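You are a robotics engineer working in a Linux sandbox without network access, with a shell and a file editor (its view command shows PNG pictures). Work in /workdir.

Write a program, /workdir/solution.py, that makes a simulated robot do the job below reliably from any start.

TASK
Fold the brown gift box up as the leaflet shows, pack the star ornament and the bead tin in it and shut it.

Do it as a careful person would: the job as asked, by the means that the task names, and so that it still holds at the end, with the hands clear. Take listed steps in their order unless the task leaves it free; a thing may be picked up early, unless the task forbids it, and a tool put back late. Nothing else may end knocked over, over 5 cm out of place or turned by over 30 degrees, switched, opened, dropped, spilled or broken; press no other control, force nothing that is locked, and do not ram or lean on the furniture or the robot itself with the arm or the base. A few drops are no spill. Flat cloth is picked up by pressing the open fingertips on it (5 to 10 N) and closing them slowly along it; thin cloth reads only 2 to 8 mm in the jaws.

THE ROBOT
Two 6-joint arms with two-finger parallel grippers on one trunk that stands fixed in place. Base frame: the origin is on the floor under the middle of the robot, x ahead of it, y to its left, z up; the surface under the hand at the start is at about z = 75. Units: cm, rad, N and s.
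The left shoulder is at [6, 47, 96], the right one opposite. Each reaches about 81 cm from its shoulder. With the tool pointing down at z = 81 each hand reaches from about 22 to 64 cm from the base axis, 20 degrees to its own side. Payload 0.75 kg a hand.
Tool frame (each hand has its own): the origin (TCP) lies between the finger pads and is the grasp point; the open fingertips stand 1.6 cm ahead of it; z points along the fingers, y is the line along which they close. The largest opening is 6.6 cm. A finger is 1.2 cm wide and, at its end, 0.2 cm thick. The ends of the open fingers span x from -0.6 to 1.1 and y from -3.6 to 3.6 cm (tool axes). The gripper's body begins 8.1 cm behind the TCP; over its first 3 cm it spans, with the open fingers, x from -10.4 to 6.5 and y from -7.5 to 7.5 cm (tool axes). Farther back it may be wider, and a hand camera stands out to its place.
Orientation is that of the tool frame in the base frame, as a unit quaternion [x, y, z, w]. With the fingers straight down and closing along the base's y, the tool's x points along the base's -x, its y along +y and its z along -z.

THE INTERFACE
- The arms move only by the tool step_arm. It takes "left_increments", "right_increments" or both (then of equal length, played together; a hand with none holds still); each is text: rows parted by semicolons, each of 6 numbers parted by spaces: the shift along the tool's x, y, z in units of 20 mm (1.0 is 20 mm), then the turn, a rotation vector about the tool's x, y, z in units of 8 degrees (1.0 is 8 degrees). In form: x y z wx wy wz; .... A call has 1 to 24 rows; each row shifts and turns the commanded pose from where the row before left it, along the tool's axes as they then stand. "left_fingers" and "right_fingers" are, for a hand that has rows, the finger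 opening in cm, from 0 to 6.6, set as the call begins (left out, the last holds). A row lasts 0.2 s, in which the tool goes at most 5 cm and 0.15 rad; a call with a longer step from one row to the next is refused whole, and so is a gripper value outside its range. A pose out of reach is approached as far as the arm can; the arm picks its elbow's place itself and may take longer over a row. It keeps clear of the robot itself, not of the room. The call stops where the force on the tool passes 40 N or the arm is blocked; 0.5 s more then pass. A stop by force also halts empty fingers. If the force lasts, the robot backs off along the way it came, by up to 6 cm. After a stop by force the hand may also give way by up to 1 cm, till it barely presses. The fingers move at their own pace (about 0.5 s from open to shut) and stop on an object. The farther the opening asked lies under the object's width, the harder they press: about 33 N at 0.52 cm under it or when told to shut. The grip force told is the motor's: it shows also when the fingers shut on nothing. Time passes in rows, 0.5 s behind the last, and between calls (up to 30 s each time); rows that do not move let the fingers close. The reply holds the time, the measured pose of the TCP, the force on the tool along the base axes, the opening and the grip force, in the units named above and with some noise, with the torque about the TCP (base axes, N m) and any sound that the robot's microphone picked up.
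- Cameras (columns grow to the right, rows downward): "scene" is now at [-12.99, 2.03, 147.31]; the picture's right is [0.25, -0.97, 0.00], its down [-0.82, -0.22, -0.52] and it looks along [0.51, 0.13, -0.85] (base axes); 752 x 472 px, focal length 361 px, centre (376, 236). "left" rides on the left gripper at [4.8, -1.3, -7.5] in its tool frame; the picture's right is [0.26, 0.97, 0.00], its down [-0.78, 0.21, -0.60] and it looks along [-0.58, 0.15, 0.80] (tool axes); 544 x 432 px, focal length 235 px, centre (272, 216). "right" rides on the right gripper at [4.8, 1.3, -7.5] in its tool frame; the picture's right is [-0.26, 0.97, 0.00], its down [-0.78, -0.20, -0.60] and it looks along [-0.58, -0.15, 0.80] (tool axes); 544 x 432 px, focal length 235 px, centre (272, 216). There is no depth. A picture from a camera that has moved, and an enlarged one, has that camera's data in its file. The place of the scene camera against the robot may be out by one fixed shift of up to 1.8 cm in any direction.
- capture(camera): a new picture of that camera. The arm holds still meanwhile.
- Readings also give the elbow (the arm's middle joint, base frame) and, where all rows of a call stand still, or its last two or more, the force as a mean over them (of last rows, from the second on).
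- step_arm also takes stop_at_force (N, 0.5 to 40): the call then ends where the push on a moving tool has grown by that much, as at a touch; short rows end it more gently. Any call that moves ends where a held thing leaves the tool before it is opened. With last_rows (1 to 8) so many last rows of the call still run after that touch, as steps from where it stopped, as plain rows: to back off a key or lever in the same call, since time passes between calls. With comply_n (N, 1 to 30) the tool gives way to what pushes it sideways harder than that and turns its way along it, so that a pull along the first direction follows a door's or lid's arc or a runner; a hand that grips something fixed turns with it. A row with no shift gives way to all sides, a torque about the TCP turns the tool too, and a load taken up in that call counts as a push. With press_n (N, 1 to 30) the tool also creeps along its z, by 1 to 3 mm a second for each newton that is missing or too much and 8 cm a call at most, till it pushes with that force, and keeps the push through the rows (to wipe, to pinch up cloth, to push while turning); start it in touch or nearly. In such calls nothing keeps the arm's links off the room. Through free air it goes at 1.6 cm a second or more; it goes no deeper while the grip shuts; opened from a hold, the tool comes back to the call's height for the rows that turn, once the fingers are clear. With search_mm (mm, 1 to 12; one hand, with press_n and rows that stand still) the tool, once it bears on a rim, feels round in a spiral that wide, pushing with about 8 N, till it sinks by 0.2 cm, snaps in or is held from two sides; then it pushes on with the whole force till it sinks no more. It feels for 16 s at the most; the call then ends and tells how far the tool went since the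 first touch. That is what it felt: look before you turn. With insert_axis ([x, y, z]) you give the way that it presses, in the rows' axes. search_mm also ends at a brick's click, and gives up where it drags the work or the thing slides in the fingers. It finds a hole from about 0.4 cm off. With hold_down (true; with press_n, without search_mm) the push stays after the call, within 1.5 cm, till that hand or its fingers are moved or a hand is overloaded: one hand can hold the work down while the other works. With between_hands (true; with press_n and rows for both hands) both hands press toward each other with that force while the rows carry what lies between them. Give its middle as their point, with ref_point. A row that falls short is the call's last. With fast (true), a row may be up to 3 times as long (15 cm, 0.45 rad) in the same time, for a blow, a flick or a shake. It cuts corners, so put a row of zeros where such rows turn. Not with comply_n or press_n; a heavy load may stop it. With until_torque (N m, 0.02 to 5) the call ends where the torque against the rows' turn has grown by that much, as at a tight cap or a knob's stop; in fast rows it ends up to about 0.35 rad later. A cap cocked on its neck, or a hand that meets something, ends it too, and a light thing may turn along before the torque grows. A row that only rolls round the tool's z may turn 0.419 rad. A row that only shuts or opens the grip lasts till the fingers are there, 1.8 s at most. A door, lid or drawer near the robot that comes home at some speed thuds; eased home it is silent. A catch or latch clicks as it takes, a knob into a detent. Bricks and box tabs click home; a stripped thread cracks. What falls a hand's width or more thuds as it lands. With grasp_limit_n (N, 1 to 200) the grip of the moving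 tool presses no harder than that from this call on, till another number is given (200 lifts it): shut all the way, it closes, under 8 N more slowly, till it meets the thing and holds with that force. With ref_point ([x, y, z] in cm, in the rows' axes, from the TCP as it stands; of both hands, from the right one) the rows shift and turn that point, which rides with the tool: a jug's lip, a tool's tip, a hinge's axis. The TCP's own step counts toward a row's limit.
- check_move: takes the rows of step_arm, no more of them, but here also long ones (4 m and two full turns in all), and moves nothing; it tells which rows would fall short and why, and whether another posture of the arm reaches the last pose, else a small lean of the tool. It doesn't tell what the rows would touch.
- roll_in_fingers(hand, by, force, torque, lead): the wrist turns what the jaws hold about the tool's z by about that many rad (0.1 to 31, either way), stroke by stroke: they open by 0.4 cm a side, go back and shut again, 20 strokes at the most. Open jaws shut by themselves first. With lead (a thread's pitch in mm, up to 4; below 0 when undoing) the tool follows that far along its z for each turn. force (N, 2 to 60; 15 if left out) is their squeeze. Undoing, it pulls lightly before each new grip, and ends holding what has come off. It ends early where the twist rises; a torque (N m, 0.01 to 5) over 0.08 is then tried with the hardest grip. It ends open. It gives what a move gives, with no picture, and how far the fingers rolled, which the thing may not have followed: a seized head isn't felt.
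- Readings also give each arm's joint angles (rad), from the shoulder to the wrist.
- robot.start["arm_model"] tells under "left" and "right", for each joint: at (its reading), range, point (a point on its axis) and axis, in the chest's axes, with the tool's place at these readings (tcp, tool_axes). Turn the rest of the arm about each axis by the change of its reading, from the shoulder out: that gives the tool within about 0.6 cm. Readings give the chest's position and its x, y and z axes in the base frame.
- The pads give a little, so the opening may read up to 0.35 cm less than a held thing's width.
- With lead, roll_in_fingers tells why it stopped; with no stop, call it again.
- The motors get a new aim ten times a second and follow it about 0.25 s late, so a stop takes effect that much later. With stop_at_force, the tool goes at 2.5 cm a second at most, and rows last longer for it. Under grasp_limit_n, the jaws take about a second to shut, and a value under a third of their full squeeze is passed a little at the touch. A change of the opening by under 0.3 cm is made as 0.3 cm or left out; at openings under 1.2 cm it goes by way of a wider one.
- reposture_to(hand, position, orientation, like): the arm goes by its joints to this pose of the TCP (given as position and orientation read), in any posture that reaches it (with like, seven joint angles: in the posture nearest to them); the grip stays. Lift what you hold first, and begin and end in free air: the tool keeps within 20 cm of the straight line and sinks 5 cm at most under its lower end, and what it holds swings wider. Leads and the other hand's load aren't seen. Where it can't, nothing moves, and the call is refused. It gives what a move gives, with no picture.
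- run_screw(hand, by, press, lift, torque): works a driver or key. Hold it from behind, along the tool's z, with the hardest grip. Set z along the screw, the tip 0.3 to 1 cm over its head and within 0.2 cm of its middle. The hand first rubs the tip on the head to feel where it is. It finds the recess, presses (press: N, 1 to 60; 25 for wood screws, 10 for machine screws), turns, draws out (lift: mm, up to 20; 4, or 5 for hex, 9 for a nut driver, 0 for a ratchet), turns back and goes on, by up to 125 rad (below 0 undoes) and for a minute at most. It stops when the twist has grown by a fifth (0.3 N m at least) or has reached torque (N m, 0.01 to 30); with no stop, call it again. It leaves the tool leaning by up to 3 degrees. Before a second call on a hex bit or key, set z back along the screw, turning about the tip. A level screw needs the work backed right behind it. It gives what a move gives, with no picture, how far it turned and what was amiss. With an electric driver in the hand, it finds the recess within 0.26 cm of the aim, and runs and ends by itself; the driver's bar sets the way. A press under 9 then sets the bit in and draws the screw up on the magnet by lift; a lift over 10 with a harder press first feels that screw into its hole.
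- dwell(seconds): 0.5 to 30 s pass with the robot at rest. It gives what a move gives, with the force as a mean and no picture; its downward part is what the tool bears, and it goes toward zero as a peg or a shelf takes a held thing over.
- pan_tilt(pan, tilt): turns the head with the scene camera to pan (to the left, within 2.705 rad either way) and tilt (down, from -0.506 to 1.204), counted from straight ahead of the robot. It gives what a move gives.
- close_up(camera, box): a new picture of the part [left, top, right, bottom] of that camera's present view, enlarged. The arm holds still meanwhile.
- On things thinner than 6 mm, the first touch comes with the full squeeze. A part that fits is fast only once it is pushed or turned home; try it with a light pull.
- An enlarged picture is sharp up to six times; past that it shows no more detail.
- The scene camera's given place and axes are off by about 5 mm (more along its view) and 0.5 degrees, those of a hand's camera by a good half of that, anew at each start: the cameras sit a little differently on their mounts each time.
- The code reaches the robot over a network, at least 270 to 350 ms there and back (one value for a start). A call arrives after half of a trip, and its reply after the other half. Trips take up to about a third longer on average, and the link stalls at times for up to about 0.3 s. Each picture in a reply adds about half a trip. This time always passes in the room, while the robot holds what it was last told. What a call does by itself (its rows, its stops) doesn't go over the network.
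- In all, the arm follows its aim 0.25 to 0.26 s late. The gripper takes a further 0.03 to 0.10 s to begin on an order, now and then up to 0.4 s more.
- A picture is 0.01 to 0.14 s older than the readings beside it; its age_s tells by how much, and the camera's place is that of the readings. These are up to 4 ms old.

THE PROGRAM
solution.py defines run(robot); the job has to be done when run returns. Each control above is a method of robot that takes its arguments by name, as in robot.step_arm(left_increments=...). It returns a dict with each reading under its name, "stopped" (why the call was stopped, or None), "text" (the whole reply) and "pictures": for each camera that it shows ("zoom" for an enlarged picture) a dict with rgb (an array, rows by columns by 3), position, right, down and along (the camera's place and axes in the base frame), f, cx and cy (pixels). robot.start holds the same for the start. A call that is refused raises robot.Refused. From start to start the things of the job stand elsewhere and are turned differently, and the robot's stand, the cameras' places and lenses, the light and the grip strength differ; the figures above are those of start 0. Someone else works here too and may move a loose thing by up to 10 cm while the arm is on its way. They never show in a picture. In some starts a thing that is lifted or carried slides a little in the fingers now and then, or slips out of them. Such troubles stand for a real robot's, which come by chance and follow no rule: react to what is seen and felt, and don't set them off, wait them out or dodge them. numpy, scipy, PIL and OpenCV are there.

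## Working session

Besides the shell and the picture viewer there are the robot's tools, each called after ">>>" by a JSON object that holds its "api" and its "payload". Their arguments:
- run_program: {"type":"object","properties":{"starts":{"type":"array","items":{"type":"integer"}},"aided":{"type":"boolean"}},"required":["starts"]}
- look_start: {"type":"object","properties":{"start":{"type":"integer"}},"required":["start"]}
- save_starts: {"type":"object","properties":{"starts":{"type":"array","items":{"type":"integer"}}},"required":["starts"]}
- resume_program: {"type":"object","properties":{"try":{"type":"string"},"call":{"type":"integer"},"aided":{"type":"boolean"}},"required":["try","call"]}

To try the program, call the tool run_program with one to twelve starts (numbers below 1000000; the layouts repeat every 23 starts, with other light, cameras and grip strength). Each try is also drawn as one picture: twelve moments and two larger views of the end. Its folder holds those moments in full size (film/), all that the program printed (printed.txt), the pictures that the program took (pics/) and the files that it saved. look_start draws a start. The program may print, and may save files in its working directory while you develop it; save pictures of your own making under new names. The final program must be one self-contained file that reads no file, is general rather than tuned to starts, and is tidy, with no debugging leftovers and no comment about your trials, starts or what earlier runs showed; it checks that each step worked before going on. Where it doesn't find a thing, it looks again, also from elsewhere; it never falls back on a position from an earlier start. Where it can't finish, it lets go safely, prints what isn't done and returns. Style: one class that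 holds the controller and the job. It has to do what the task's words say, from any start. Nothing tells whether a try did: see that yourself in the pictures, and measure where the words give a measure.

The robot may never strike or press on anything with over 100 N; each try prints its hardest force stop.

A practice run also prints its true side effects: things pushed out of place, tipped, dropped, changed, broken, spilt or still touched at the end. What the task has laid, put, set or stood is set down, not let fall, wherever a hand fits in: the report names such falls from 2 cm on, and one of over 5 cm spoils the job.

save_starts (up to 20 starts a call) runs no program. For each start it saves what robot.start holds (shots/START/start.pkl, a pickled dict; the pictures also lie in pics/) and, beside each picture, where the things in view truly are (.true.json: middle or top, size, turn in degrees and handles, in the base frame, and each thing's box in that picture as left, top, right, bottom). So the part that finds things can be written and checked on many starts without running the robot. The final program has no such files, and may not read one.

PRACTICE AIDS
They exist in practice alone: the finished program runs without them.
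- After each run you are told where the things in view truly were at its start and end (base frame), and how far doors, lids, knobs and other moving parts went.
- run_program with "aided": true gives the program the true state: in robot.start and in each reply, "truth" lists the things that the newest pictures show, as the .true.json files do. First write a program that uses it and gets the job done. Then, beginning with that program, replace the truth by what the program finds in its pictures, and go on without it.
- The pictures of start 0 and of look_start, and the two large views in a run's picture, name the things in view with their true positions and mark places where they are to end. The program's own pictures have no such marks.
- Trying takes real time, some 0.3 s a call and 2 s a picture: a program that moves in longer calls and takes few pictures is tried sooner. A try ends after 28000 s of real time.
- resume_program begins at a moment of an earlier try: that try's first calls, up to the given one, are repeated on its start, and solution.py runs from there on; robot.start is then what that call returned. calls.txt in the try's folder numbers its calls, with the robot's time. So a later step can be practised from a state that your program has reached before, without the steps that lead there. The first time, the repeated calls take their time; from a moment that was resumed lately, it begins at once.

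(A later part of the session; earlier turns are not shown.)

```bash
cd /workdir; cat src/f_job.py | sed -n 1,330p
```

```text
    # ------------------------------------------------------------------------ what the steps have in common

    def locked(self):
        return self.clicks > 0 and self.angle('front') > 80

    def attempt(self, aim, action, *arguments):
        try:
            action(*arguments)
        except RuntimeError as trouble:
            print(f'Trying to {aim}: {trouble}.')
            return False
        return True

    def let_go(self):
        for hand in self.engaged[::-1]:
            self.attempt('let go', self.withdraw, hand)

    def clear_away(self):
        for hand in HANDS * 2:
            self.attempt('clear away', self.park, hand)

    def review(self):
        """Let go, the hand that came last first, and look at the box from where the hands are and from above."""
        self.let_go()
        views = [self.snap(hand) for hand in HANDS if not self.parked(hand)]
        self.clear_away()
        view, stayed = self.look_down()
        if self.recognise([view] + views * stayed):
            return
        if self.locked():
            self.unsure.update(SPRUNG_OPEN)
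            view, _ = self.look_down()
        else:
            self.expect(self.shape())
        if not self.recognise([view]):
            raise RuntimeError('the box does not look as it should')

    def insist(self, goal, lack, step, tries):
        """Do a step till the pictures show that nothing is lacking; each near miss earns a little leniency."""
        leniency = 0
        for _ in range(tries):
            before, self.chosen = lack(), None
            if before <= leniency:
                return True
            leniency = min(leniency + 1.5, LENIENCY) if before < 10 else 0
            smooth = self.attempt(goal, step)
            self.review()
            if self.chosen and not (smooth and lack() < before - 4):
                self.blame(*self.chosen)
        return lack() <= LENIENCY

    def reach(self, way, tip, jaws, searching=False):
        """Bring a hand to where its work begins, and make sure that the box is still where it was."""
        self.withdraw(way.hand)
        self.arms[way.hand].flip = way.flip
        tool = self.tool_for(way.hand, tip)
        centres, radii = (part[:-2 * len(FINGER)] for part in arm_balls(way.hand, tool, jaws))
        if clearance(centres, radii, self.obstacles + [TABLE]) < -.7:
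            raise RuntimeError(f'there is no room for the {way.hand} hand')
        self.travel(way.hand, tool, jaws)
        views = [self.snap(way.hand)]
        if not self.engaged:
            view, stayed = self.look_down()
            if not stayed:
                raise RuntimeError('the box has moved')
            views.append(view)
        elif searching:
            views.append(self.snap('scene'))
        self.refit(views, searching)

    def take(self, way, grip, jaws=2.5, depth=2.1, thickness=(.1, .6)):
        """Clasp a panel; `grip` gives the tip frame by the estimate as it then stands."""
        self.reach(way, back_off(grip(), depth + 2.5), jaws)
        self.settle(way.hand, back_off(grip(), depth + .7))
        self.go(way.hand, grip(), pace=1.5)
        self.seize(way.hand, *thickness)

    def hold_front(self, way):
        """Each grip on the front wall works its tabs a little loose, so they are pressed home again from time to time."""
        if self.grips_left <= 0:
            (presser,), _ = self.choose(('press',))
            self.press_top(presser)
            self.park(presser.hand)
        self.grips_left -= 1
        self.take(way, lambda: front_grip(way), depth=3.6, thickness=(.55, 1.3))

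    def on_top(self, way):
        """A loaded finger drifts toward its shoulder, so it is set down on the farther part of the front wall's top."""
        return shift(y=-.18 * np.sign(apply(inverse(self.box()), [SHOULDER[way.hand]])[0, 1])) @ top_press(way)

    def press_top(self, way):
        spot = self.on_top(way)
        self.bear_on(way, spot, 32)
        self.pause(1.5)
        height = self.tip(way.hand, measured=True)[2, 3]
        self.go(way.hand, spot, above(spot, 1.5))
        if height < 4.7:
            self.stages['press', ].failures.append((self.state[PLACE].copy(), (way.index[0], 0)))
            raise RuntimeError('the finger has slipped off the front wall')
        self.grips_left = 4

    def bear_on(self, way, spot, force):
        self.reach(way, back_off(spot, 5), 0)
        self.settle(way.hand, above(spot, .8))
        self.go(way.hand, spot, (spot, down(force)), pace=1.2)

    def lift_off(self, hand, path, upright, jaws=None):
        """A slanting fingertip may stick in the card and lift the box with it; pressed down more upright, it comes free."""
        def free():
            return self.shows_lying(hand, 1.2) or self.shows_lying('scene', .25)

        self.go(hand, *path, jaws=jaws, free=True)
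        self.engaged.remove(hand)
        if not free():
            for force in (12, 16, 20):
                self.go(hand, above(upright, 1), upright, (upright, down(force)), pace=.6, wait=2)
                self.go(hand, upright, above(upright, 1.5), path[-1], pace=1)
                if free():
                    break
            raise RuntimeError('the box has come away with the finger')

    def overbend(self, hand, name, grip, top, rest):
        """Card springs back, so take a crease well past its place, let it set there and ease it back."""
        start = self.angle(name)
        top = next((angle for angle in range(top, top - 12, -2) if self.attainable(hand, self.tool_for(hand, grip(angle + 1)))), top)
        self.expect({name: rest})
        self.go(hand, *[grip(angle) for angle in np.linspace(start, top, 12)])
        self.pause(5)
        self.go(hand, *[grip(angle) for angle in np.linspace(top, rest + 2, 7)])

    # ------------------------------------------------------------------------ the steps

    def look_round(self):
        """Find the mat and the flat box, and learn from it how each arm's readings err."""
        for hand in HANDS:
            self.travel(hand, PARKED[hand], WIDE)
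        self.locate()
        self.refit(self.look_down()[:1])
        self.survey()
        for hand in HANDS:
            view = self.overlook(hand, self.state[PLACE][:2])
            for spans in ((6, 6, 12), (1.5, 1.5, 4)):
                self.sight_box(view, spans)
            self.refit([view])
            self.park(hand)
        self.survey()
        self.plan()

    def overlook(self, hand, spot):
        """A picture of a spot on the table, taken by a hand from well above."""
        heading = np.degrees(np.arctan2(*(SHOULDER[hand][:2] - spot)[::-1]))
        poses = (shift(*spot, MAT_HEIGHT) @ rz(heading) @ shift(back, 0, 19) @ ry(back - 10) @ rz(180) @ DOWN
                 for back in range(10, 40, 4))
        self.travel(hand, next((pose for pose in poses if self.solve(hand, pose)[1] > 3), PARKED[hand]), WIDE)
        return self.snap(hand)

    def pinch(self, name, angle, way):
        """Break a crease of the flat card: one finger bears on this side of it, the other prises the edge up.

        The card is thin, so each finger first feels how high it lands, which tells the roll that sets both down.
        """
        hand, rise, span = way.hand, LENGTHS[name] * sin(angle), LENGTHS[name] * cos(angle)
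        jaws, press = span + 1.25, down(15 if angle > 6 else 20)

        def pivot(height, roll, opening=jaws):
            return astride(name, way, -.5, height, roll, -opening / 2)

        def touch(pose, finger):
            self.go(hand, pose, (pose, press), pace=.5, wait=1)
            return apply(self.tip(hand, True), [(0, finger, 0)])[0, 2] - TIP_HALF_WIDTH * abs(sin(way.lean))

        self.reach(way, pivot(rise + 3, 0), WIDE)
        self.settle(hand, pivot(rise + 1.3, -2), jaws=jaws)
        mat = touch(pivot(jaws * sin(7), -7), jaws / 2)
        card = touch(pivot(mat + CARD, 2), -jaws / 2)
        sag = (self.tip(hand, True) - self.tip(hand))[2, 1]
        level = np.clip(np.degrees((mat - card) / jaws - sag), -6, 1) - .2 + min(angle, 10) / 4
        self.go(hand, (pivot(card, level), press))
        self.expect({name: .5 * angle + 20})
        squeeze = dict(jaws=span - .9, grasp_limit_n=7 if angle < 2.5 else 11)
        self.go(hand, *[(pivot(card, level, jaws - closed), press) for closed in np.linspace(0, .85, 5)], wait=1, **squeeze)
        caught, rolls = self.opening(hand), level + np.r_[np.linspace(.6, 3, 5), np.linspace(4.5, 24, 9), np.linspace(27.6, 43, 5)]
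        if caught > span - .4:
            self.go(hand, *[(pivot(card + .004 * roll, roll, min(caught, span + .6)), press) for roll in rolls], **squeeze)
            self.pause(2.5)
        self.go(hand, above(self.tip(hand), 1.3), jaws=self.opening(hand), pace=.7)
        self.lift_off(hand, (above(self.tip(hand), .5), pivot(4.5, 0)), pivot(card, 3, WIDE), WIDE)
        if caught <= span - .4:
            raise RuntimeError('the finger has missed the edge')

    def gather(self, name, way):
        """Shut the jaws round a side that is partly up, so that it rises between them."""
        self.reach(way, astride(name, way, 2, 6), WIDE)
        hand, angle, length = way.hand, self.angle(name), LENGTHS[name]
        rise, span = length * sin(angle), length * cos(angle)
        foot = astride(name, way, -.4, .3, 0, -span / 2 - .55)
        self.settle(hand, above(foot, rise + .5), jaws=span + 1.1)
        self.go(hand, foot, (foot, down(6)), pace=.7)
        self.expect({name: 50})
        self.arms[hand].gripping = True
        self.go(hand, (astride(name, way, -.2, .3, 0, -span / 2), down(6)), jaws=0, grasp_limit_n=10, wait=3)
        self.go(hand, *[astride(name, way, (length - rise / sin(a) / 2) * cos(a), .25 + .9 * (length * sin(a) - rise))
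                        for a in np.linspace(angle, 90, 9)], jaws=0, grasp_limit_n=20, pace=.5, wait=2)
        self.seize(hand)

    def fold_side(self, name):
        angle, bending = self.angle(name), self.stages['bend', name]
        if angle < 22:
            return self.pinch(name, angle, *self.begin(('pinch', name)))
        if angle < 62:
            way, = self.begin(('pinch', name), bending.table.min(0))
            self.survey()
            self.gather(name, way)
            out = self.tip(way.hand, measured=True)[2, 3] - CARD / 2
            self.haul(way.hand, bending.table[(slice(None), *way.index)] + bending.later)
        else:
            (way,), out = self.begin(('bend', name)), 3.
            self.take(way, lambda: side_grip(name, way, self.angle(name)))
        self.expect({name: 80})
        self.go(way.hand, *[side_grip(name, way, angle, out) for angle in np.linspace(90, 130, 6)],
                (side_grip(name, way, SIDE_BEND, out), down(16)))
        self.pause(5)
        self.go(way.hand, *[side_grip(name, way, angle, out) for angle in np.linspace(130, 82, 7)])
        self.haul(way.hand, bending.later)

    def fold_ear(self, name):
        side = PANELS[name].parent
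        if self.locked():
            way, holder = self.begin(('ear again', name))
            self.hold_front(holder)
        else:
            way, holder = self.begin(('ear' if self.angle('front') < 10 else 'ear meanwhile', name))
            self.bear_on(holder, finger_on(holder), 8)
        self.take(way, lambda: ear_grip(name, way, self.angle(name), self.angle(side)))
        upright = max(86, self.angle(side))
        self.overbend(way.hand, name, lambda angle: ear_grip(name, way, angle, upright), EAR_BEND, 86)

    def loosen_inner(self):
        self.pinch('inner', self.angle(*ROLLED), *self.begin(('pinch', 'inner')))

    def curl_front(self):
        """Curl the inner wall over, then raise the front wall by it while the other hand keeps the base down."""
        raising = self.stages['raise', ]
        way, = self.begin(('curl',), raising.table.min(0))
        self.survey()
        self.take(way, lambda: inner_grip(way, [self.angle(name) for name in ROLLED]), 2.2, 1.9)
        self.expect(dict(top=15, inner=58))
        self.go(way.hand, *[inner_grip(way, angles) for angles in CURL[:3]], pace=1)
        self.haul(way.hand, raising.table[(slice(None), *way.index)] + raising.later, .1)
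        self.go(way.hand, *[(inner_grip(way, angles), down(3)) for angles in CURL[3:]], pace=1)
        self.expect(dict(zip(ROLLED, CURL[-1])))
        _, holder = self.choose(('raise',), held=way)[0]
        self.bear_on(holder, finger_on(holder), 12)
        self.expect(dict(front=26, top=3, inner=52))
        self.go(way.hand, *[(inner_grip(way, angles), 5 * face(angles[0])) for angles in RAISE], pace=1)
        self.pause(3.5)
        self.go(way.hand, inner_grip(way, (24, 10, 46)), pace=1)
        self.withdraw(way.hand)

    def push_front(self):
        """Push the front wall upright from below, so that its crease sets further."""
        way, holder = self.begin(('push',))
        self.bear_on(holder, finger_on(holder), 12)
        self.reach(way, above(front_push(way, max(self.angle('front') - 8, 9), 8.9), 3), 0)
        start = self.angle('front')
        under = max(start - 8, 9)
        self.settle(way.hand, front_push(way, under, 7.9), front_push(way, under, 5.9))
        self.expect(dict(front=49))
        self.go(way.hand, front_push(way, under), *[(front_push(way, angle), force * face(angle)) for angle, force
                                                    in zip(np.linspace(start, 86, 8), (1, 4, 5, 5, 5, 5, 5, 5))], pace=1)
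        self.pause(4)
        self.go(way.hand, (front_push(way, 70), 3 * face(70)), front_push(way, 55), front_push(way, 40), front_push(way, 40, 7.9))

    def stand_sides(self, way):
        """Hold both sides upright: the jaws bear on the back ears' sloping corners and squeeze them together."""
        self.reach(way, above(over_ears(way, self.shape()), 4), WIDE)
        corners, lean = over_ears(way, self.shape()), 92 - self.angle('left side', 'right side') / 2
        self.settle(way.hand, above(corners, .8))
        self.go(way.hand, corners, (corners, down(14)), pace=.4, wait=1)
        drift = 0
        for sink in 4.6 * np.radians(np.linspace(0, lean, int(max(lean, 0) / 3) + 2)[1:]):
            drift += .7 * (self.tip(way.hand, measured=True) - corners)[1, 3]
            self.go(way.hand, (shift(0, -drift, -sink) @ corners, down(14)), jaws=WIDE - 2 * sink, wait=2, grasp_limit_n=7)
        self.expect({'left side': 90, 'right side': 90})

    def press_tabs(self, way, presser):
        """One hand bears on the wall's top while the other slides down it in a light grip, which draws the inner wall along."""
        spot, grip = above(self.on_top(presser), .2), self.tip(way.hand, measured=True)
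        self.reach(presser, above(spot, 2.5), 0)
        self.settle(presser.hand, above(spot, .7))
        self.go(presser.hand, spot, (above(spot, -.4), down(15)), wait=1)
        self.arms[way.hand].holding = False
        self.go(way.hand, (grip, down(8)), jaws=self.opening(way.hand) - .12, wait=2)
        for force, depth in ((20, .4), (26, .8), (31, 1.1), (33, 1.4)):
            self.go_together({presser.hand: [(above(spot, -.4), down(force))] * 6, way.hand: [(above(grip, -depth), down(17))]}, pace=.15)
            if self.clicks:
                self.go(way.hand, self.tip(way.hand, measured=True))
                self.grip(way.hand, 2.5)
                return self.go(presser.hand, (above(spot, -.4), down(31)), wait=6)
        raise RuntimeError('the tabs have not clicked')

    def roll_front(self):
        """Roll the inner wall over the ears, squeeze it against the front wall and press its tabs home."""
        way, clamp, presser = self.begin(('roll',))
        self.stand_sides(clamp)
        rest = np.array([self.angle(name) for name in ROLLED])
        path = [(*np.maximum(step[:3], np.minimum(rest, (60, 40, 85))), *step[3:]) for step in ROLL]
        self.reach(way, shift(0, 2.5, .5) @ rolling(way, *path[0]), path[0][4])
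        self.settle(way.hand, shift(y=1.2) @ rolling(way, *path[0]))
        self.expect(dict(zip(ROLLED, ROLL[-1])))
        self.clicks = 0
        try:
            for step in path:
                *_, jaws, inward, downward = step
                self.go(way.hand, (rolling(way, *step), (0, -inward, -downward)), jaws=jaws, pace=1, swing=4, wait=3, grasp_limit_n=200)
            self.seize(way.hand, .55, 1.7)
            self.press_tabs(way, presser)
        finally:
            self.expect(dict(zip(ROLLED, (90, 90, 90) if self.clicks else (55, 30, 75))))
            if self.clicks:
                del self.unsure['top'], self.unsure['inner']
            else:
                self.withdraw(clamp.hand)
                self.unroll(way, path[::-2] + path[:1])

    def unroll(self, way, path):
        """An inner wall that has not locked springs against the jaws, so ease it out the way that it went in."""
        self.arms[way.hand].gripping = self.arms[way.hand].holding = False
        for step in path:
```

```bash
cd /workdir; cat src/f_job.py | sed -n 331,600p
```

```text
            self.go(way.hand, shift(y=.3) @ rolling(way, *step), jaws=max(step[4] + 1, self.opening(way.hand)), pace=1)
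        self.go(way.hand, shift(0, 2.5, .5) @ rolling(way, *path[-1]))

    def fold_front(self):
        """The hands work close to the back ears here, so these are looked at again each time."""
        ear = min(BACK_EARS, key=self.angle)
        try:
            if self.angle('front') < 16:
                self.curl_front()
            elif self.angle('front') < 42:
                self.push_front()
            elif self.angle(ear) < 77:
                self.fold_ear(ear)
            else:
                self.roll_front()
        finally:
            self.expect({name: self.angle(name) for name in BACK_EARS})

    def fold_back(self):
        """One hand tips the box so that the other can take the flap, and by it raises the back wall and creases the lid."""
        way, holder = self.begin(('back',))
        hand, first = way.hand, lowering(*map(self.angle, COVER))
        self.hold_front(holder)
        grip = self.tip(holder.hand)
        self.arms[hand].flip = way.flip
        self.travel(hand, self.tool_for(hand, back_off(flap_grip(way, *first[0]), 7)), 6.4)
        self.expect(dict(back=41, lid=12, flap=0))
        try:
            self.go(holder.hand, *[tilted(tilt) @ grip for tilt in np.linspace(0, first[0][0], 6)], swing=4)
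            self.settle(hand, back_off(flap_grip(way, *first[0]), 3.7))
            self.go(hand, flap_grip(way, *first[0]), pace=1.5)
            self.seize(hand)
            self.go_together({hand: [flap_grip(way, *angles) for angles in first],
                              holder.hand: [tilted(angles[0]) @ grip for angles in first]}, 9, 20)
        except RuntimeError:
            self.withdraw(hand)
            self.go(holder.hand, grip, swing=3)
            raise
        for path in (ERECT, CREASE_LID[:-1]):
            self.go(hand, *[flap_grip(way, *angles) for angles in path], pace=2.5)
            self.pause(4)
        self.go(hand, flap_grip(way, *CREASE_LID[-1]), pace=2.5)

    def fold_wing(self, name):
        way, holder = self.begin(('wing', name), task=wing_task(name, self.shape()))
        self.hold_front(holder)
        self.take(way, lambda: wing_grip(name, way, self.shape(), self.angle(name)), 3, 1.6)
        self.expect(dict(flap=-10))
        self.overbend(way.hand, name, lambda angle: wing_grip(name, way, self.shape(), angle), WING_BEND, 90)

    def fold_flap(self):
        way, holder = self.begin(('flap',), task=flap_task(self.shape()))
        self.hold_front(holder)
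        self.take(way, lambda: flap_grip(way, 0, *map(self.angle, COVER)), 3, 2.4)
        folding = flap_folding(self.shape())[1:]
        self.expect(dict(back=41, lid=13, flap=FLAP_REST))
        for path, pull, seconds in ((folding, 5, 4), (LIFT_LID, 3, 2.5)):
            self.go(way.hand, *[(flap_grip(way, *angles), pull * face(90 - sum(angles[1:3]))) for angles in path], pace=2)
            self.pause(seconds)
        self.go(way.hand, flap_grip(way, 0, 44, 12, 68), pace=2)

    def seek(self, name):
        """Look for a thing all over the mat: from the head, then in the box and round it with the hands."""
        self.survey()
        middle, spans = (*self.mat.mean(0), 0), np.ptp(self.mat, axis=0) / 2 + 4
        found = self.find_thing(name, self.snap('scene', grid(*(self.mat.T + (-5, 5)), [MAT_HEIGHT])), middle, spans)
        for hand, aside in (('left', 0), ('left', 20), ('right', -20)):
            if found is None:
                found = self.find_thing(name, self.overlook(hand, self.state[PLACE][:2] + (0, aside)), middle, spans)
                self.park(hand)
        if found is None:
            raise RuntimeError('it is not to be seen')
        self.things[name] = found
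        return lying(found.place, found.height)

    def spot(self, name):
        """Where a thing was last seen, in the box frame."""
        found = self.things.get(name)
        return apply(inverse(self.box()), [(*found.place[:2], 0)])[0, :2] if found else np.full(2, 99.)

    def unpacked(self, name):
        """What a thing lacks of being packed; one that has fallen into the box is worth two tries at setting it down."""
        return BARRED if np.abs(self.spot(name)).max() > 6 else 3 * (name not in self.set_down)

    def pack(self, name):
        thing, pose = THINGS[name], self.seek(name)
        if not self.unpacked(name):
            return
        self.set_down.discard(name)
        effort = [self.strain(hand, self.state[None, PLACE], fetching(thing, inverse(self.box()) @ pose), self.bounds).min() for hand in HANDS]
        self.begin(('seat', name), np.array(effort)[:, None])
        other, seats = self.spot(*THINGS.keys() - {name}), np.vstack([thing.seat, grid((-3.5, 3.5), (-3.4, 3))])
        seat = seats[np.minimum(np.linalg.norm(seats - other, axis=1), 5.8).argmax()]
        fetch = fetching(thing, inverse(self.box()) @ pose, seat, self.shape())
        costs = np.vstack([self.strain(hand, self.state[None, PLACE], fetch, self.bounds) for hand in HANDS])
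        way = way_of(fetch, *np.unravel_index(costs.argmin(), costs.shape))
        place = self.pick_up(name, way)
        self.go(way.hand, *ferry(thing, way, place, seat, self.shape()), pace=2.2)
        self.settle(way.hand, seated(thing, way, seat, 1.4))
        self.seize(way.hand, *thing.width, force=15)
        self.go(way.hand, seated(thing, way, seat), (seated(thing, way, seat), down(4)), pace=.6)
        self.grip(way.hand, self.opening(way.hand) + 1.1)
        self.arms[way.hand].gripping = self.arms[way.hand].holding = False
        self.set_down.add(name)
        self.go(way.hand, above(self.tip(way.hand), 6), free=True)
        self.engaged.remove(way.hand)
        self.things[name] = self.find_thing(name, self.snap(way.hand), place_of(self.box() @ shift(*seat)), (4, 4))

    def pick_up(self, name, way):
        """Close in on a thing by the hand's own camera and lift it; gives the place that it had in the box frame."""
        thing, hand, found = THINGS[name], way.hand, self.things[name]

        def pose():
            return inverse(self.box()) @ lying(found.place, found.height)

        grip = thing_grip(thing, way)
        self.reach(way, back_off(pose() @ grip, 7), WIDE)
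        for _ in range(2):
            before, found = found, self.find_thing(name, self.snap(hand), found.place, (11, 11))
            if found is None or np.linalg.norm((found.place - before.place)[:2]) > 2.5:
                raise RuntimeError('it has moved')
            self.settle(hand, above(pose() @ grip, 2.6))
        for height in (0, 1.5):
            self.go(hand, above(pose() @ grip, height), pace=1.2)
            self.seize(hand, *thing.width, force=15)
        return place_of(pose())

    def steady_front(self, way):
        """Press the front wall's tabs fully home once more, then bear on it from where the lid will not come."""
        spot = front_press(way)
        self.press_top(way)
        self.settle(way.hand, above(spot, 1.5), above(spot, .8))
        self.go(way.hand, spot, (spot, down(12.5)), pace=1.2)
        return spot

    def tuck_flap(self, way, pusher, push):
        """One finger curls the flap in while the other draws the lid down after it.

        The pushing hand backs them and tells how far the box slides. A flap that lands on the wall is curled in further.
        """
        self.reach(way, tucking(way, 'flap', 56, self.angle('flap'), 2.3, gap=3), TUCK_JAWS, searching=True)
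        lid, flap = self.angle('lid'), self.angle('flap')
        self.expect(SPRUNG_OPEN)
        if not 45 < lid < 74:
            raise RuntimeError('the lid has not followed')
        self.settle(way.hand, tucking(way, 'flap', lid, flap, 2.3, gap=1))
        path = [(lid, angle, 2.3) for angle in np.linspace(flap, TUCK_BEND, 3)]
        path += [(angle, TUCK_BEND, (TUCK_JAWS * sin(angle + TUCK_SLOPE) - .19) / sin(TUCK_BEND))
                 for angle in (62, 68, 73, 77, 80) if angle > lid]
        squeeze = 0
        for lead in (.45, .85, 1.25):
            for step in path:
                aim, force = tucking(way, 'flap', *step), tuck_force(*step, flap) + down(2 * (step[0] > lid))
                for _ in range(3 if step[1] == TUCK_BEND else 1):
                    self.go_together({way.hand: [(shift(y=-squeeze) @ aim, force)],
                                      pusher.hand: [(shift(y=squeeze / 3) @ push[0], push[1] - (0, .8 * force[1], 0))]}, pace=.5)
                    ahead, high = (self.tip(way.hand, True) - aim)[1:3, 3]
                    short = lead + ahead - (self.tip(pusher.hand, True) - push[0])[1, 3]
                    squeeze = np.clip(squeeze + .6 * short, 0, lead + .8)
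                    if short < .25:
                        break
                if high > 1:
                    break
            if high < .25 + lead / 4:
                break
            path = path[-4:-3] + path[-4:]
        else:
            raise RuntimeError('the flap has caught on the front wall')
        self.go_together({way.hand: [(tucking(way, 'lid', 80, 0, 12.94, 60), down(2)), (tucking(way, 'lid', 81, 0, 12.94, 75), down(3))],
                          pusher.hand: [push]}, swing=3)
        self.press_lid(way)

    def press_lid(self, way):
        """One finger pushes the lid down till the other meets the front wall, so that it ends level."""
        self.unsure.update(SPRUNG_OPEN)
        self.expect(dict(back=90, lid=89, flap=90))
        level = tucking(way, 'lid', 90, 0, 12.7, 90)
        self.go(way.hand, (tucking(way, 'lid', 82, 0, 12.8, 90), down(2)), (level, down(3)), (level, down(12)), pace=.5, swing=3, wait=6)

    def reopen(self):
        """A lid that has come down with its flap outside stays there, so lift it by the flap till it springs open."""
        way, = self.begin(('reopen',), task=reopening_task(self.shape()))
        self.take(way, lambda: flap_grip(way, 0, *map(self.angle, COVER)), 3, 2.4)
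        path = [flap_grip(way, *angles) for angles in reopening(self.shape())]
        self.expect(dict(back=50, lid=40))
        self.go(way.hand, *path, pace=1.2)

    def shut(self):
        """Push the back wall upright and the lid over till the wings have entered, then tuck the flap in."""
        if self.angle('flap') < 50 or self.angle('lid') > 30 and self.angle('back', 'lid') <= 165:
            return self.reopen() if self.angle('back', 'lid') > 135 else self.fold_flap()
        way, presser, tucker = self.begin(('shut',))
        if self.angle('back', 'lid') > 165:
            self.reach(tucker, tucking(tucker, 'lid', 70, 0, 12.8, 90), TUCK_JAWS)
            self.settle(tucker.hand, tucking(tucker, 'lid', self.angle('back', 'lid') - 93, 0, 12.8, 90))
            return self.press_lid(tucker)
        spot = self.steady_front(presser)

        def first():
            return self.angle('back'), self.angle('lid'), 11.5, max(17, self.angle('back', 'lid') - 32), 0

        self.reach(way, back_off(lid_push(way, *first(), gap=1.2), 2.5), SWING_JAWS)
        self.settle(way.hand, lid_push(way, *first(), gap=.8))
        path = [first()] + [step for step in SWING if step[0] + step[1] > self.angle('back', 'lid') + 8]
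        self.expect(dict(back=90, lid=55))
        steps = [(lid_push(way, *step), step[4] * face(-step[0] - step[1]) + down(step[4] / 4)) for step in path]
        try:
            for step in steps:
                self.go(way.hand, step, pace=.6)
                if (self.tip(way.hand, True) - step[0])[2, 3] > .8:
                    raise RuntimeError('the lid is stuck')
            push = steps[-1][0], steps[-1][1] - (0, 1.5, 0)
            self.go(way.hand, push)
            self.lift_off(presser.hand, (spot, shift(0, 3.7, 3) @ spot), spot @ rx(-18))
            del self.unsure['back']
            self.tuck_flap(tucker, way, push)
        finally:
            self.withdraw(tucker.hand)
            back = [lid_push(way, *step, gap=.6) for step in path[::-1]]
            self.go(way.hand, *[tip for tip in back if tip[1, 3] < self.tip(way.hand)[1, 3]], pace=1.2)

    # ------------------------------------------------------------------------ the job

    def goals(self):
        """The job in the leaflet's order: each goal with what it lacks, the step toward it and the tries it may take."""
        def crease(name, way, least, step, tries=4):
            return f'fold the {name} {way}', lambda: least - self.angle(name), partial(step, name), tries

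        def thing(name):
            return f'pack the {name}', partial(self.unpacked, name), partial(self.pack, name), 8

        return [*(crease(f'{side} side', 'up', 77, self.fold_side, 12) for side in SIDES),
                *(crease(f'{side} back ear', 'in', 82, self.fold_ear) for side in SIDES),
                ('loosen the inner wall', lambda: 24 - self.angle(*ROLLED), self.loosen_inner, 9),
                *(crease(f'{side} front ear', 'in', 82, self.fold_ear) for side in SIDES),
                ('fold the front up and roll it in', lambda: BARRED * (not self.locked()), self.fold_front, 9),
                *(crease(f'{side} back ear', 'clear of the back', 84, self.fold_ear) for side in SIDES),
                ('fold the back up', lambda: 33 - self.angle('back'), self.fold_back, 4),
                *(crease(f'{side} wing', 'in', 88, self.fold_wing) for side in SIDES),
                ('fold the flap in', lambda: max(57 - self.angle('flap'), 45 - self.angle('back', 'lid')), self.fold_flap, 4),
                *map(thing, THINGS),
                ('shut the lid', lambda: max(176 - self.angle('back', 'lid'), 55 - self.angle('flap')), self.shut, 9)]

    def run(self):
        goals = self.goals()
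        try:
            self.look_round()
            while goals and self.insist(*goals[0]):
                del goals[0]
        except Exception as trouble:
            print(f'Stopped: {trouble}.')
        self.let_go()
        self.clear_away()
        print('Not done: ' + '; '.join(goal[0] for goal in goals) if goals else 'The box is folded, packed and shut.')


def run(robot):
    GiftBoxJob(robot).run()
```

```bash
cd /workdir; cat src/c_control.py
```

```text
# ---------------------------------------------------------------------------- the program

# The estimate holds the box's place, its creases, and the errors of each camera and of the arm that bears it.
PLACE, ANGLES = slice(0, 3), slice(3, 17)
ERRORS = {'left': slice(17, 29), 'right': slice(29, 41), 'scene': slice(41, 47)}
ARM_DOUBT = (.35, .35, .3, .008, .008, .008, .012, .01, .01, .04, .03, .03)
ARM_DRIFT = (.05,) * 3 + (.001,) * 9
SCENE_DOUBT = (1.2,) * 3 + (.01,) * 3
LEAST_MATCH, LENIENCY = .25, 4.5
MOVE_COST = 2


class GiftBoxJob:
    """The controller of both arms, the eyes, the planner and the steps of the job.

    A step that goes wrong raises RuntimeError; the hands then let go, the box is looked at and the step is tried anew.
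    """

    def __init__(self, robot):
        self.robot, self.reply = robot, robot.start
        self.state = np.zeros(47)
        self.spread = np.diag(np.r_[5, 5, 10, [.3] * 14, ARM_DOUBT, ARM_DOUBT, SCENE_DOUBT] ** 2)
        self.unsure = {}
        self.arms = {hand: Record(command=self.reading(hand), aim=self.joints(hand), trend=np.zeros(6), bias=np.zeros(6),
                                  load=np.zeros(3), flip=0., gripping=False, holding=False, mount=None)
                     for hand in HANDS}
        self.engaged, self.clicks, self.grips_left = [], 0, 0
        self.head = self.mat = self.places = None
        self.bounds, self.clutter, self.obstacles = [], [], []
        self.things, self.set_down = {}, set()
        self.stages, self.chosen = job_stages(), None

    # ------------------------------------------------------------------------ the estimate

    def box(self):
        return lying(self.state[PLACE], MAT_HEIGHT)

    def shape(self):
        return dict(zip(NAMES[1:], self.state[ANGLES]))

    def angle(self, *names):
        return sum(self.shape()[name] for name in names)

    def doubt(self, index, deviation):
        index = np.arange(len(self.state))[index]
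        self.spread[index, index] += np.square(deviation)

    def expect(self, angles):
        """Note where creases should come to rest; the next look checks them over their whole range."""
        for name, angle in angles.items():
            self.unsure.setdefault(name, self.angle(name))
            self.state[ANGLES][NAMES.index(name) - 1] = angle

    # ------------------------------------------------------------------------ the arms

    def reading(self, hand):
        pose = shift(*self.reply[f'{hand}_position'])
        pose[:3, :3] = Rotation.from_quat(self.reply[f'{hand}_orientation']).as_matrix()
        return pose

    def joints(self, hand):
        return backward(hand, self.reading(hand))[0]

    def opening(self, hand):
        return self.reply[f'{hand}_opening']

    def tool(self, hand, joints):
        """Where the tool truly is at these joint readings."""
        error = self.state[ERRORS[hand]]
        return shift(*error[:3]) @ forward(hand, joints + error[6:])[-1]

    def solve(self, hand, tool):
        error = self.state[ERRORS[hand]]
        joints, slack = backward(hand, shift(*-error[:3]) @ tool)
        return joints - error[6:], slack

    def attainable(self, hand, tool):
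        joints, slack = self.solve(hand, tool)
        return slack > .25 and joint_margin(joints) > .01

    def tool_for(self, hand, tip):
        return self.box() @ tip @ rz(self.arms[hand].flip) @ TIP_TO_TOOL

    def tip(self, hand, measured=False):
        """The tip frame that a hand aims at, or has got to."""
        tool = self.tool(hand, self.joints(hand) if measured else self.arms[hand].aim)
        return inverse(self.box()) @ tool @ inverse(rz(self.arms[hand].flip) @ TIP_TO_TOOL)

    def interpolate(self, hand, steps, pace, swing):
        """Joint angles and forces, row by row, for steps that are tip frames or pairs of one and a force."""
        arm = self.arms[hand]
        rows, pose, load = [(arm.aim, arm.load)], self.tool(hand, arm.aim), arm.load
        for step in steps:
            tip, force = step if isinstance(step, tuple) else (step, np.zeros(3))
            goal, force = self.tool_for(hand, tip), self.box()[:3, :3] @ force
            count = max(np.linalg.norm(goal[:3, 3] - pose[:3, 3]) / pace, np.linalg.norm(force - load) / 6,
                        np.degrees(np.linalg.norm(rotation_between(pose, goal))) / swing, 1)
            for part in np.linspace(0, 1, int(np.ceil(count - .05)) + 1)[1:]:
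                between = blend(pose, goal, part)
                joints = self.solve(hand, between)[0]
                if not self.attainable(hand, between) or np.abs(joints - rows[-1][0]).max() > 1:
                    raise RuntimeError(f'the {hand} arm cannot reach that far')
                rows.append((joints, load + part * (force - load)))
            pose, load = goal, force
        return rows[1:]

    def compensate(self, hand, joints, force):
        """The pose to command so that the soft, sticking joints reach their aim and bear the force."""
        arm = self.arms[hand]
        change = joints - arm.aim
        arm.aim, arm.load, arm.trend = joints, force, np.clip(arm.trend + change / .002, -1, 1)
        points, axes = joint_axes(hand, joints)
        place = forward(hand, joints)[-1][:3, 3]
        give = np.cross(axes, place - points) @ force / JOINT_STIFFNESS
        friction = np.array([4, .25 * np.hypot(*(place - SHOULDER[hand])[:2]), 7.5, 3, 2, 6]) * 1e-3
        held = np.clip(np.abs(give) / friction, 0, 1) * (np.abs(change) < .002)
        return forward(hand, joints - arm.bias + give + friction * arm.trend * (1 - held))[-1]

    def call(self, control, **arguments):
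        try:
            reply = getattr(self.robot, control)(**arguments)
        except self.robot.Refused as refusal:
            raise RuntimeError(f'{control} was refused: {refusal}') from None
        self.reply = {**self.reply, **reply}
        self.clicks += reply['text'].count('click')
        return reply

    def pause(self, seconds):
        self.call('dwell', seconds=seconds)

    def forget_command(self, hand):
        arm = self.arms[hand]
        arm.command, arm.aim, arm.trend, arm.load = self.reading(hand), self.joints(hand), np.zeros(6), np.zeros(3)

    def send(self, commands, jaws, **options):
        """Play the commanded poses of one or both hands together; card that is only pushed may slide off the fingers."""
        last, rows = {hand: self.arms[hand].command for hand in commands}, []
        for index in range(max(map(len, commands.values()))):
            goals = {hand: poses[min(index, len(poses) - 1)] for hand, poses in commands.items()}
            count = 1 + int(max(max(np.linalg.norm((goals[hand] - last[hand])[:3, 3]) / 4.9,
                                    np.linalg.norm(rotation_between(last[hand], goals[hand])) / .147) for hand in goals))
            rows += [{hand: blend(last[hand], goals[hand], (k + 1) / count) for hand in goals} for k in range(count)]
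            last = goals
        options.update({f'{hand}_fingers': float(np.clip(width, 0, WIDE)) for hand, width in jaws.items() if width is not None})
        for first in range(0, len(rows), 24):
            for hand in commands:
                poses = [row[hand] for row in rows[first:first + 24]]
                options[f'{hand}_increments'] = increments([self.arms[hand].command] + poses)
                self.arms[hand].command = poses[-1]
            reply = self.call('step_arm', **options)
            slip = re.search(r'row (\d+) \((\w+) hand\): the held thing left', reply['stopped'] or '')
            if slip and not self.arms[slip[2]].holding:
                rest = {hand: [self.arms[hand].command] for hand in HANDS}
                rest.update({hand: [row[hand] for row in rows[first + int(slip[1]) - 1:]] for hand in commands})
                for hand in HANDS:
                    self.arms[hand].command = self.reading(hand)
                return self.send(rest, jaws)
            halted = [hand for hand in HANDS if reply['stopped'] or f'{hand} hand out of reach' in reply['text']]
            for hand in halted:
                self.forget_command(hand)
            if halted:
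                raise RuntimeError(reply['stopped'] or 'a move fell short')

    def play(self, rows, jaws, free=False, **options):
        before = {hand: self.arms[hand].aim for hand in rows}
        self.send({hand: [self.compensate(hand, *row) for row in rows[hand]] for hand in rows}, jaws, **options)
        for hand in rows if free else ():
            arm = self.arms[hand]
            miss = np.clip(self.joints(hand) - arm.aim, -.02, .02) * (np.abs(arm.aim - before[hand]) > .01)
            arm.bias = np.clip(arm.bias + .4 * miss, -.04, .04)

    def go(self, hand, *steps, jaws=None, pace=3., swing=6.5, wait=0, **options):
        """Move one hand; `free` tells that it ends in free air, where its steady miss can be learnt."""
        rows = self.interpolate(hand, steps, pace, swing)
        self.play({hand: rows + rows[-1:] * wait}, {hand: jaws}, **options)

    def go_together(self, paths, pace=3., swing=6.5):
        self.play({hand: self.interpolate(hand, steps, pace, swing) for hand, steps in paths.items()}, {})

    def settle(self, hand, *steps, jaws=None):
        """Move through free air and take out what miss is left."""
        arm = self.arms[hand]
        self.go(hand, *steps, jaws=jaws, free=True)
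        self.engaged += [hand] * (hand not in self.engaged)
        for _ in range(3):
            if np.linalg.norm((self.tip(hand, True) - self.tip(hand))[:3, 3]) < .15:
                break
            miss, bias = self.joints(hand) - arm.aim, arm.bias
            arm.trend = np.where(np.abs(miss) > .002, -np.sign(miss), arm.trend)
            arm.bias = bias + .8 * miss
            self.go(hand, steps[-1])
            arm.bias = bias + .3 * miss

    def grip(self, hand, jaws, rows=3, force=200):
        self.send({hand: [self.arms[hand].command] * rows}, {hand: jaws}, grasp_limit_n=force)

    def seize(self, hand, least=.1, most=.6, force=200):
        """Shut the jaws and make sure that what they hold is as thick as it should be."""
        self.arms[hand].gripping = True
        self.grip(hand, 0, 3 if force > 30 else 8, force)
        if not least < self.opening(hand) < most:
            raise RuntimeError(f'the {hand} jaws hold {self.opening(hand):.1f} cm')
        self.arms[hand].holding = True

    def elbow_room(self, hand, tools, opening):
        """How much nearer to the other arm a hand in these poses might come."""
        other = HANDS[1 - HANDS.index(hand)]
        centres, radii = arm_balls(hand, tools, opening)
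        others, other_radii = arm_balls(other, self.tool(other, self.arms[other].aim), self.opening(other))
        gaps = cdist(centres.reshape(-1, 3), others).reshape(centres.shape[:-1] + (-1,)) - other_radii - radii[:, None]
        return gaps.min((-1, -2)) - ARM_GUARD

    def withdraw(self, hand, distance=4.5):
        """Let go and back out along the fingers, as far as there is room."""
        arm = self.arms[hand]
        if hand not in self.engaged:
            return
        tip, jaws = self.tip(hand), max(2.5, self.opening(hand) + 1.6) if arm.gripping else None
        exits = [pose for pose in [back_off(tip, distance * part) for part in (1, .75, .5)] + [above(tip, 2)]
                 if self.attainable(hand, self.tool_for(hand, pose))]
        arm.gripping = arm.holding = False
        self.engaged.remove(hand)
        if exits:
            tools = self.tool_for(hand, np.array(exits))
            room = np.minimum(self.elbow_room(hand, tools, jaws or 0), clearance(*arm_balls(hand, tools, jaws or 0), self.bounds))
            self.go(hand, *[tip] * (2 if jaws else 1), exits[np.minimum(room, .5).argmax()], jaws=jaws, free=True)
        else:
            self.grip(hand, jaws)

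    def travel(self, hand, goal, jaws=None):
        """Take the tool to a pose by the shortest of some joint-space routes that keeps clear of everything."""
        self.withdraw(hand)
        if not self.attainable(hand, goal):
            raise RuntimeError(f'the {hand} arm cannot reach that far')
        arm = self.arms[hand]

        def escapes(pose):
            home = unit(SHOULDER[hand][:2] - pose[:2, 3])
            poses = [shift(*home * back, up) @ pose for up, back in ((0, 0), (3, 0), (3, 4), (7, 2), (8, 9), (14, 6), (20, 14))]
            return [self.solve(hand, pose)[0] for pose in poses if self.attainable(hand, pose)]

        end = self.solve(hand, goal)[0]
        starts, ends = escapes(self.tool(hand, arm.aim)) or [arm.aim], escapes(goal)
        routes = np.array([(arm.aim, a, middle, b, end) for a in starts for b in ends
                           for middle in ((a + b) / 2, self.solve(hand, PARKED[hand])[0])])
        samples = np.concatenate([np.linspace(routes[:, k], routes[:, k + 1], count, axis=1)[:, 1:]
                                  for k, count in enumerate((4, 9, 9, 4))], 1)
        tools, opening = self.tool(hand, samples), max(self.opening(hand), jaws or 0)
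        between = self.elbow_room(hand, tools, opening)
        solids = [TABLE] + self.obstacles + panel_blocks(self.shape(), self.box())
        solids += panel_blocks({**self.shape(), **self.unsure}, self.box(), np.array(NAMES)[~carried_by(self.unsure)])
        gap = np.minimum(between, clearance(*arm_balls(hand, tools, opening), solids))
        length = np.linalg.norm(np.diff(routes, axis=1), axis=-1).sum(-1)
        for best in np.argsort(length + .1 * (np.maximum(0, 3 - gap) ** 2).sum(-1) + 5 * np.maximum(0, 1 - gap.min(-1)))[:12]:
            if between[best].min() > 2 or self.allowed(hand, samples[best, 2:]):
                break
        else:
            raise RuntimeError(f'the {hand} arm has the other in its way')
        rows = [joints for a, b in zip(routes[best], routes[best, 1:])
                for joints in np.linspace(a, b, int(np.ceil(np.linalg.norm((b - a) * (1.5, 1.5, 1.2, 1, 1, 1)) / .125 - .01)) + 1)[1:]]
        self.play({hand: [(joints, np.zeros(3)) for joints in rows or [end]]}, {hand: jaws}, free=True)

    def allowed(self, hand, path):
        """Whether the robot's own guard lets a hand pass through these joint angles."""
        arm = self.arms[hand]
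        rows = increments([arm.command, *forward(hand, path - arm.bias)[-1]])
        try:
            return 'other arm' not in self.robot.check_move(**{f'{hand}_increments': rows})['text']
        except self.robot.Refused:
            return False

    def parked(self, hand):
        return np.linalg.norm((self.tool(hand, self.arms[hand].aim) - PARKED[hand])[:3, 3]) < 4

    def park(self, hand):
        if not self.parked(hand):
            self.travel(hand, PARKED[hand])
```

```bash
cd /workdir; ls runs/098_start249 | head -20; ls runs/098_start249/pics | wc -l; cat runs/098_start249/printed.txt; head -c 1500 runs/098_start249/calls.txt; echo; wc -l runs/098_start249/calls.txt; tail -n 150 runs/098_start249/calls.txt | cut -c1-160
```

```text
calls.txt
film
film.png
pics
printed.txt
solution.py
254
Trying to fold the front up and roll it in: a move fell short.
Not done: fold the back up; fold the right wing in; fold the left wing in; fold the flap in; pack the star ornament; pack the bead tin; shut the lid
1 3.3 s step_arm
2 9.0 s step_arm
3 10.7 s pan_tilt
4 11.1 s capture
5 12.1 s close_up
6 12.8 s capture
7 17.6 s step_arm
8 18.0 s capture
9 22.7 s step_arm
10 28.1 s step_arm
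11 28.5 s capture
12 34.0 s step_arm
13 34.4 s capture
14 69.4 s step_arm
15 69.8 s capture
16 70.3 s close_up
17 71.7 s step_arm
18 72.8 s step_arm
19 73.8 s step_arm
20 75.0 s step_arm
21 77.3 s step_arm
22 80.0 s step_arm
23 81.1 s step_arm
24 83.2 s step_arm
25 88.3 s step_arm
26 91.7 s dwell
27 93.9 s step_arm
28 96.3 s step_arm
29 96.7 s capture
30 97.3 s capture
31 102.4 s step_arm
32 102.8 s close_up
33 108.4 s step_arm
34 108.8 s capture
35 109.3 s close_up
36 110.7 s step_arm
37 111.8 s step_arm
38 112.8 s step_arm
39 113.9 s step_arm
40 116.8 s step_arm
41 119.1 s step_arm
42 120.3 s step_arm
43 122.3 s step_arm
44 127.1 s step_arm
45 130.4 s dwell
46 132.4 s step_arm
47 135.1 s step_arm
48 135.5 s capture
49 136.1 s capture
50 141.0 s step_arm
51 141.3 s close_up
52 142.4 s capture
53 147.3 s step_arm
54 147.7 s capture
55 148.2 s close_up
56 150.1 s step_arm
57 151.1 s step_arm
58 152.2 s step_arm
59 153.3 s step_arm
60 155.3 s step_arm
61 157.1 s step_arm
62 160.2 s step_arm
63 161.6 s step_arm
64 164.4 s step_arm
65 168.1 s step_arm
66 173.9 s dwell
67 177.8 s step_arm
68 179.9 s step_arm
69 181.8 s step_arm
70 182.1 s capture
71 187.2 s step_arm
72 187.6 s close_up
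73 193.8 s step_arm
74 194.1 s capture
75 194.7 s close_up
76 196.2 s step_arm
77 198.4 s step_arm
78 201.1 s step_arm
79 20
513 runs/098_start249/calls.txt
364 818.0 s capture
365 818.5 s capture
366 823.6 s step_arm
367 829.3 s step_arm
368 829.7 s close_up
369 845.5 s step_arm
370 845.8 s capture
371 846.4 s close_up
372 848.5 s step_arm
373 849.6 s step_arm
374 851.9 s step_arm
375 854.3 s dwell
376 856.5 s step_arm
377 858.0 s step_arm
378 862.4 s step_arm
379 867.3 s step_arm
380 867.7 s capture
381 868.2 s close_up
382 869.6 s step_arm
383 871.1 s step_arm
384 872.8 s step_arm
385 877.7 s step_arm
386 880.8 s step_arm
387 882.1 s step_arm
388 883.2 s step_arm
389 884.2 s step_arm
390 885.3 s step_arm
391 886.7 s step_arm
392 888.6 s step_arm
393 894.4 s step_arm
394 900.1 s step_arm
395 905.0 s dwell
396 907.0 s step_arm
397 911.9 s dwell
398 914.2 s step_arm
399 916.0 s step_arm
400 917.9 s step_arm
401 918.2 s capture
402 918.8 s capture
403 924.1 s step_arm
404 927.4 s step_arm
405 927.8 s close_up
406 943.4 s step_arm
407 943.8 s capture
408 944.4 s close_up
409 945.8 s step_arm
410 947.2 s step_arm
411 948.9 s step_arm
412 952.2 s step_arm
413 954.3 s step_arm
414 955.5 s step_arm
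415 956.6 s step_arm
416 957.7 s step_arm
417 958.7 s step_arm
418 960.2 s step_arm
419 962.1 s step_arm
420 968.0 s step_arm
421 973.7 s step_arm
422 978.5 s dwell
423 980.6 s step_arm
424 985.5 s dwell
425 987.7 s step_arm
426 989.6 s step_arm
427 991.4 s step_arm
428 991.9 s capture
429 992.4 s capture
430 997.7 s step_arm
431 1001.0 s step_arm
432 1001.4 s close_up
433 1014.0 s step_arm
434 1014.4 s capture
435 1014.9 s close_up
436 1016.3 s step_arm
437 1017.8 s step_arm
438 1019.4 s step_arm
439 1023.1 s step_arm
440 1025.2 s step_arm
441 1026.5 s step_arm
442 1027.5 s step_arm
443 1028.6 s step_arm
444 1029.7 s step_arm
445 1031.2 s step_arm
446 1033.0 s step_arm
447 1038.7 s step_arm
448 1044.4 s step_arm
449 1049.3 s dwell
450 1051.3 s step_arm
451 1056.2 s dwell
452 1058.5 s step_arm
453 1060.4 s step_arm
454 1062.2 s step_arm
455 1062.6 s capture
456 1063.1 s capture
457 1068.2 s step_arm
458 1071.6 s step_arm
459 1072.0 s close_up
460 1081.4 s capture
461 1087.8 s step_arm
462 1088.2 s capture
463 1088.7 s close_up
464 1090.1 s step_arm
465 1091.2 s step_arm
466 1092.3 s step_arm
467 1093.7 s step_arm
468 1095.4 s step_arm
469 1098.2 s step_arm
470 1100.0 s step_arm
471 1100.4 s capture
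472 1106.3 s step_arm
473 1107.4 s step_arm
474 1107.7 s close_up
475 1113.0 s step_arm
476 1113.3 s capture
477 1113.9 s close_up
478 1115.4 s step_arm
479 1116.5 s step_arm
480 1117.6 s step_arm
481 1118.6 s step_arm
482 1120.9 s step_arm
483 1123.2 s dwell
484 1125.5 s step_arm
485 1127.1 s step_arm
486 1132.0 s step_arm
487 1137.1 s step_arm
488 1137.5 s capture
489 1138.1 s close_up
490 1139.5 s step_arm
491 1141.0 s step_arm
492 1142.7 s step_arm
493 1147.2 s step_arm
494 1149.2 s step_arm
495 1150.5 s step_arm
496 1151.5 s step_arm
497 1152.6 s step_arm
498 1153.7 s step_arm
499 1155.1 s step_arm
500 1157.0 s step_arm
501 1162.7 s step_arm
502 1168.4 s step_arm
503 1173.3 s dwell
504 1175.3 s step_arm
505 1180.2 s dwell
506 1182.6 s step_arm
507 1184.5 s step_arm
508 1186.4 s step_arm
509 1186.7 s capture
510 1187.3 s capture
511 1193.0 s step_arm
512 1196.7 s step_arm
513 1197.0 s close_up
```

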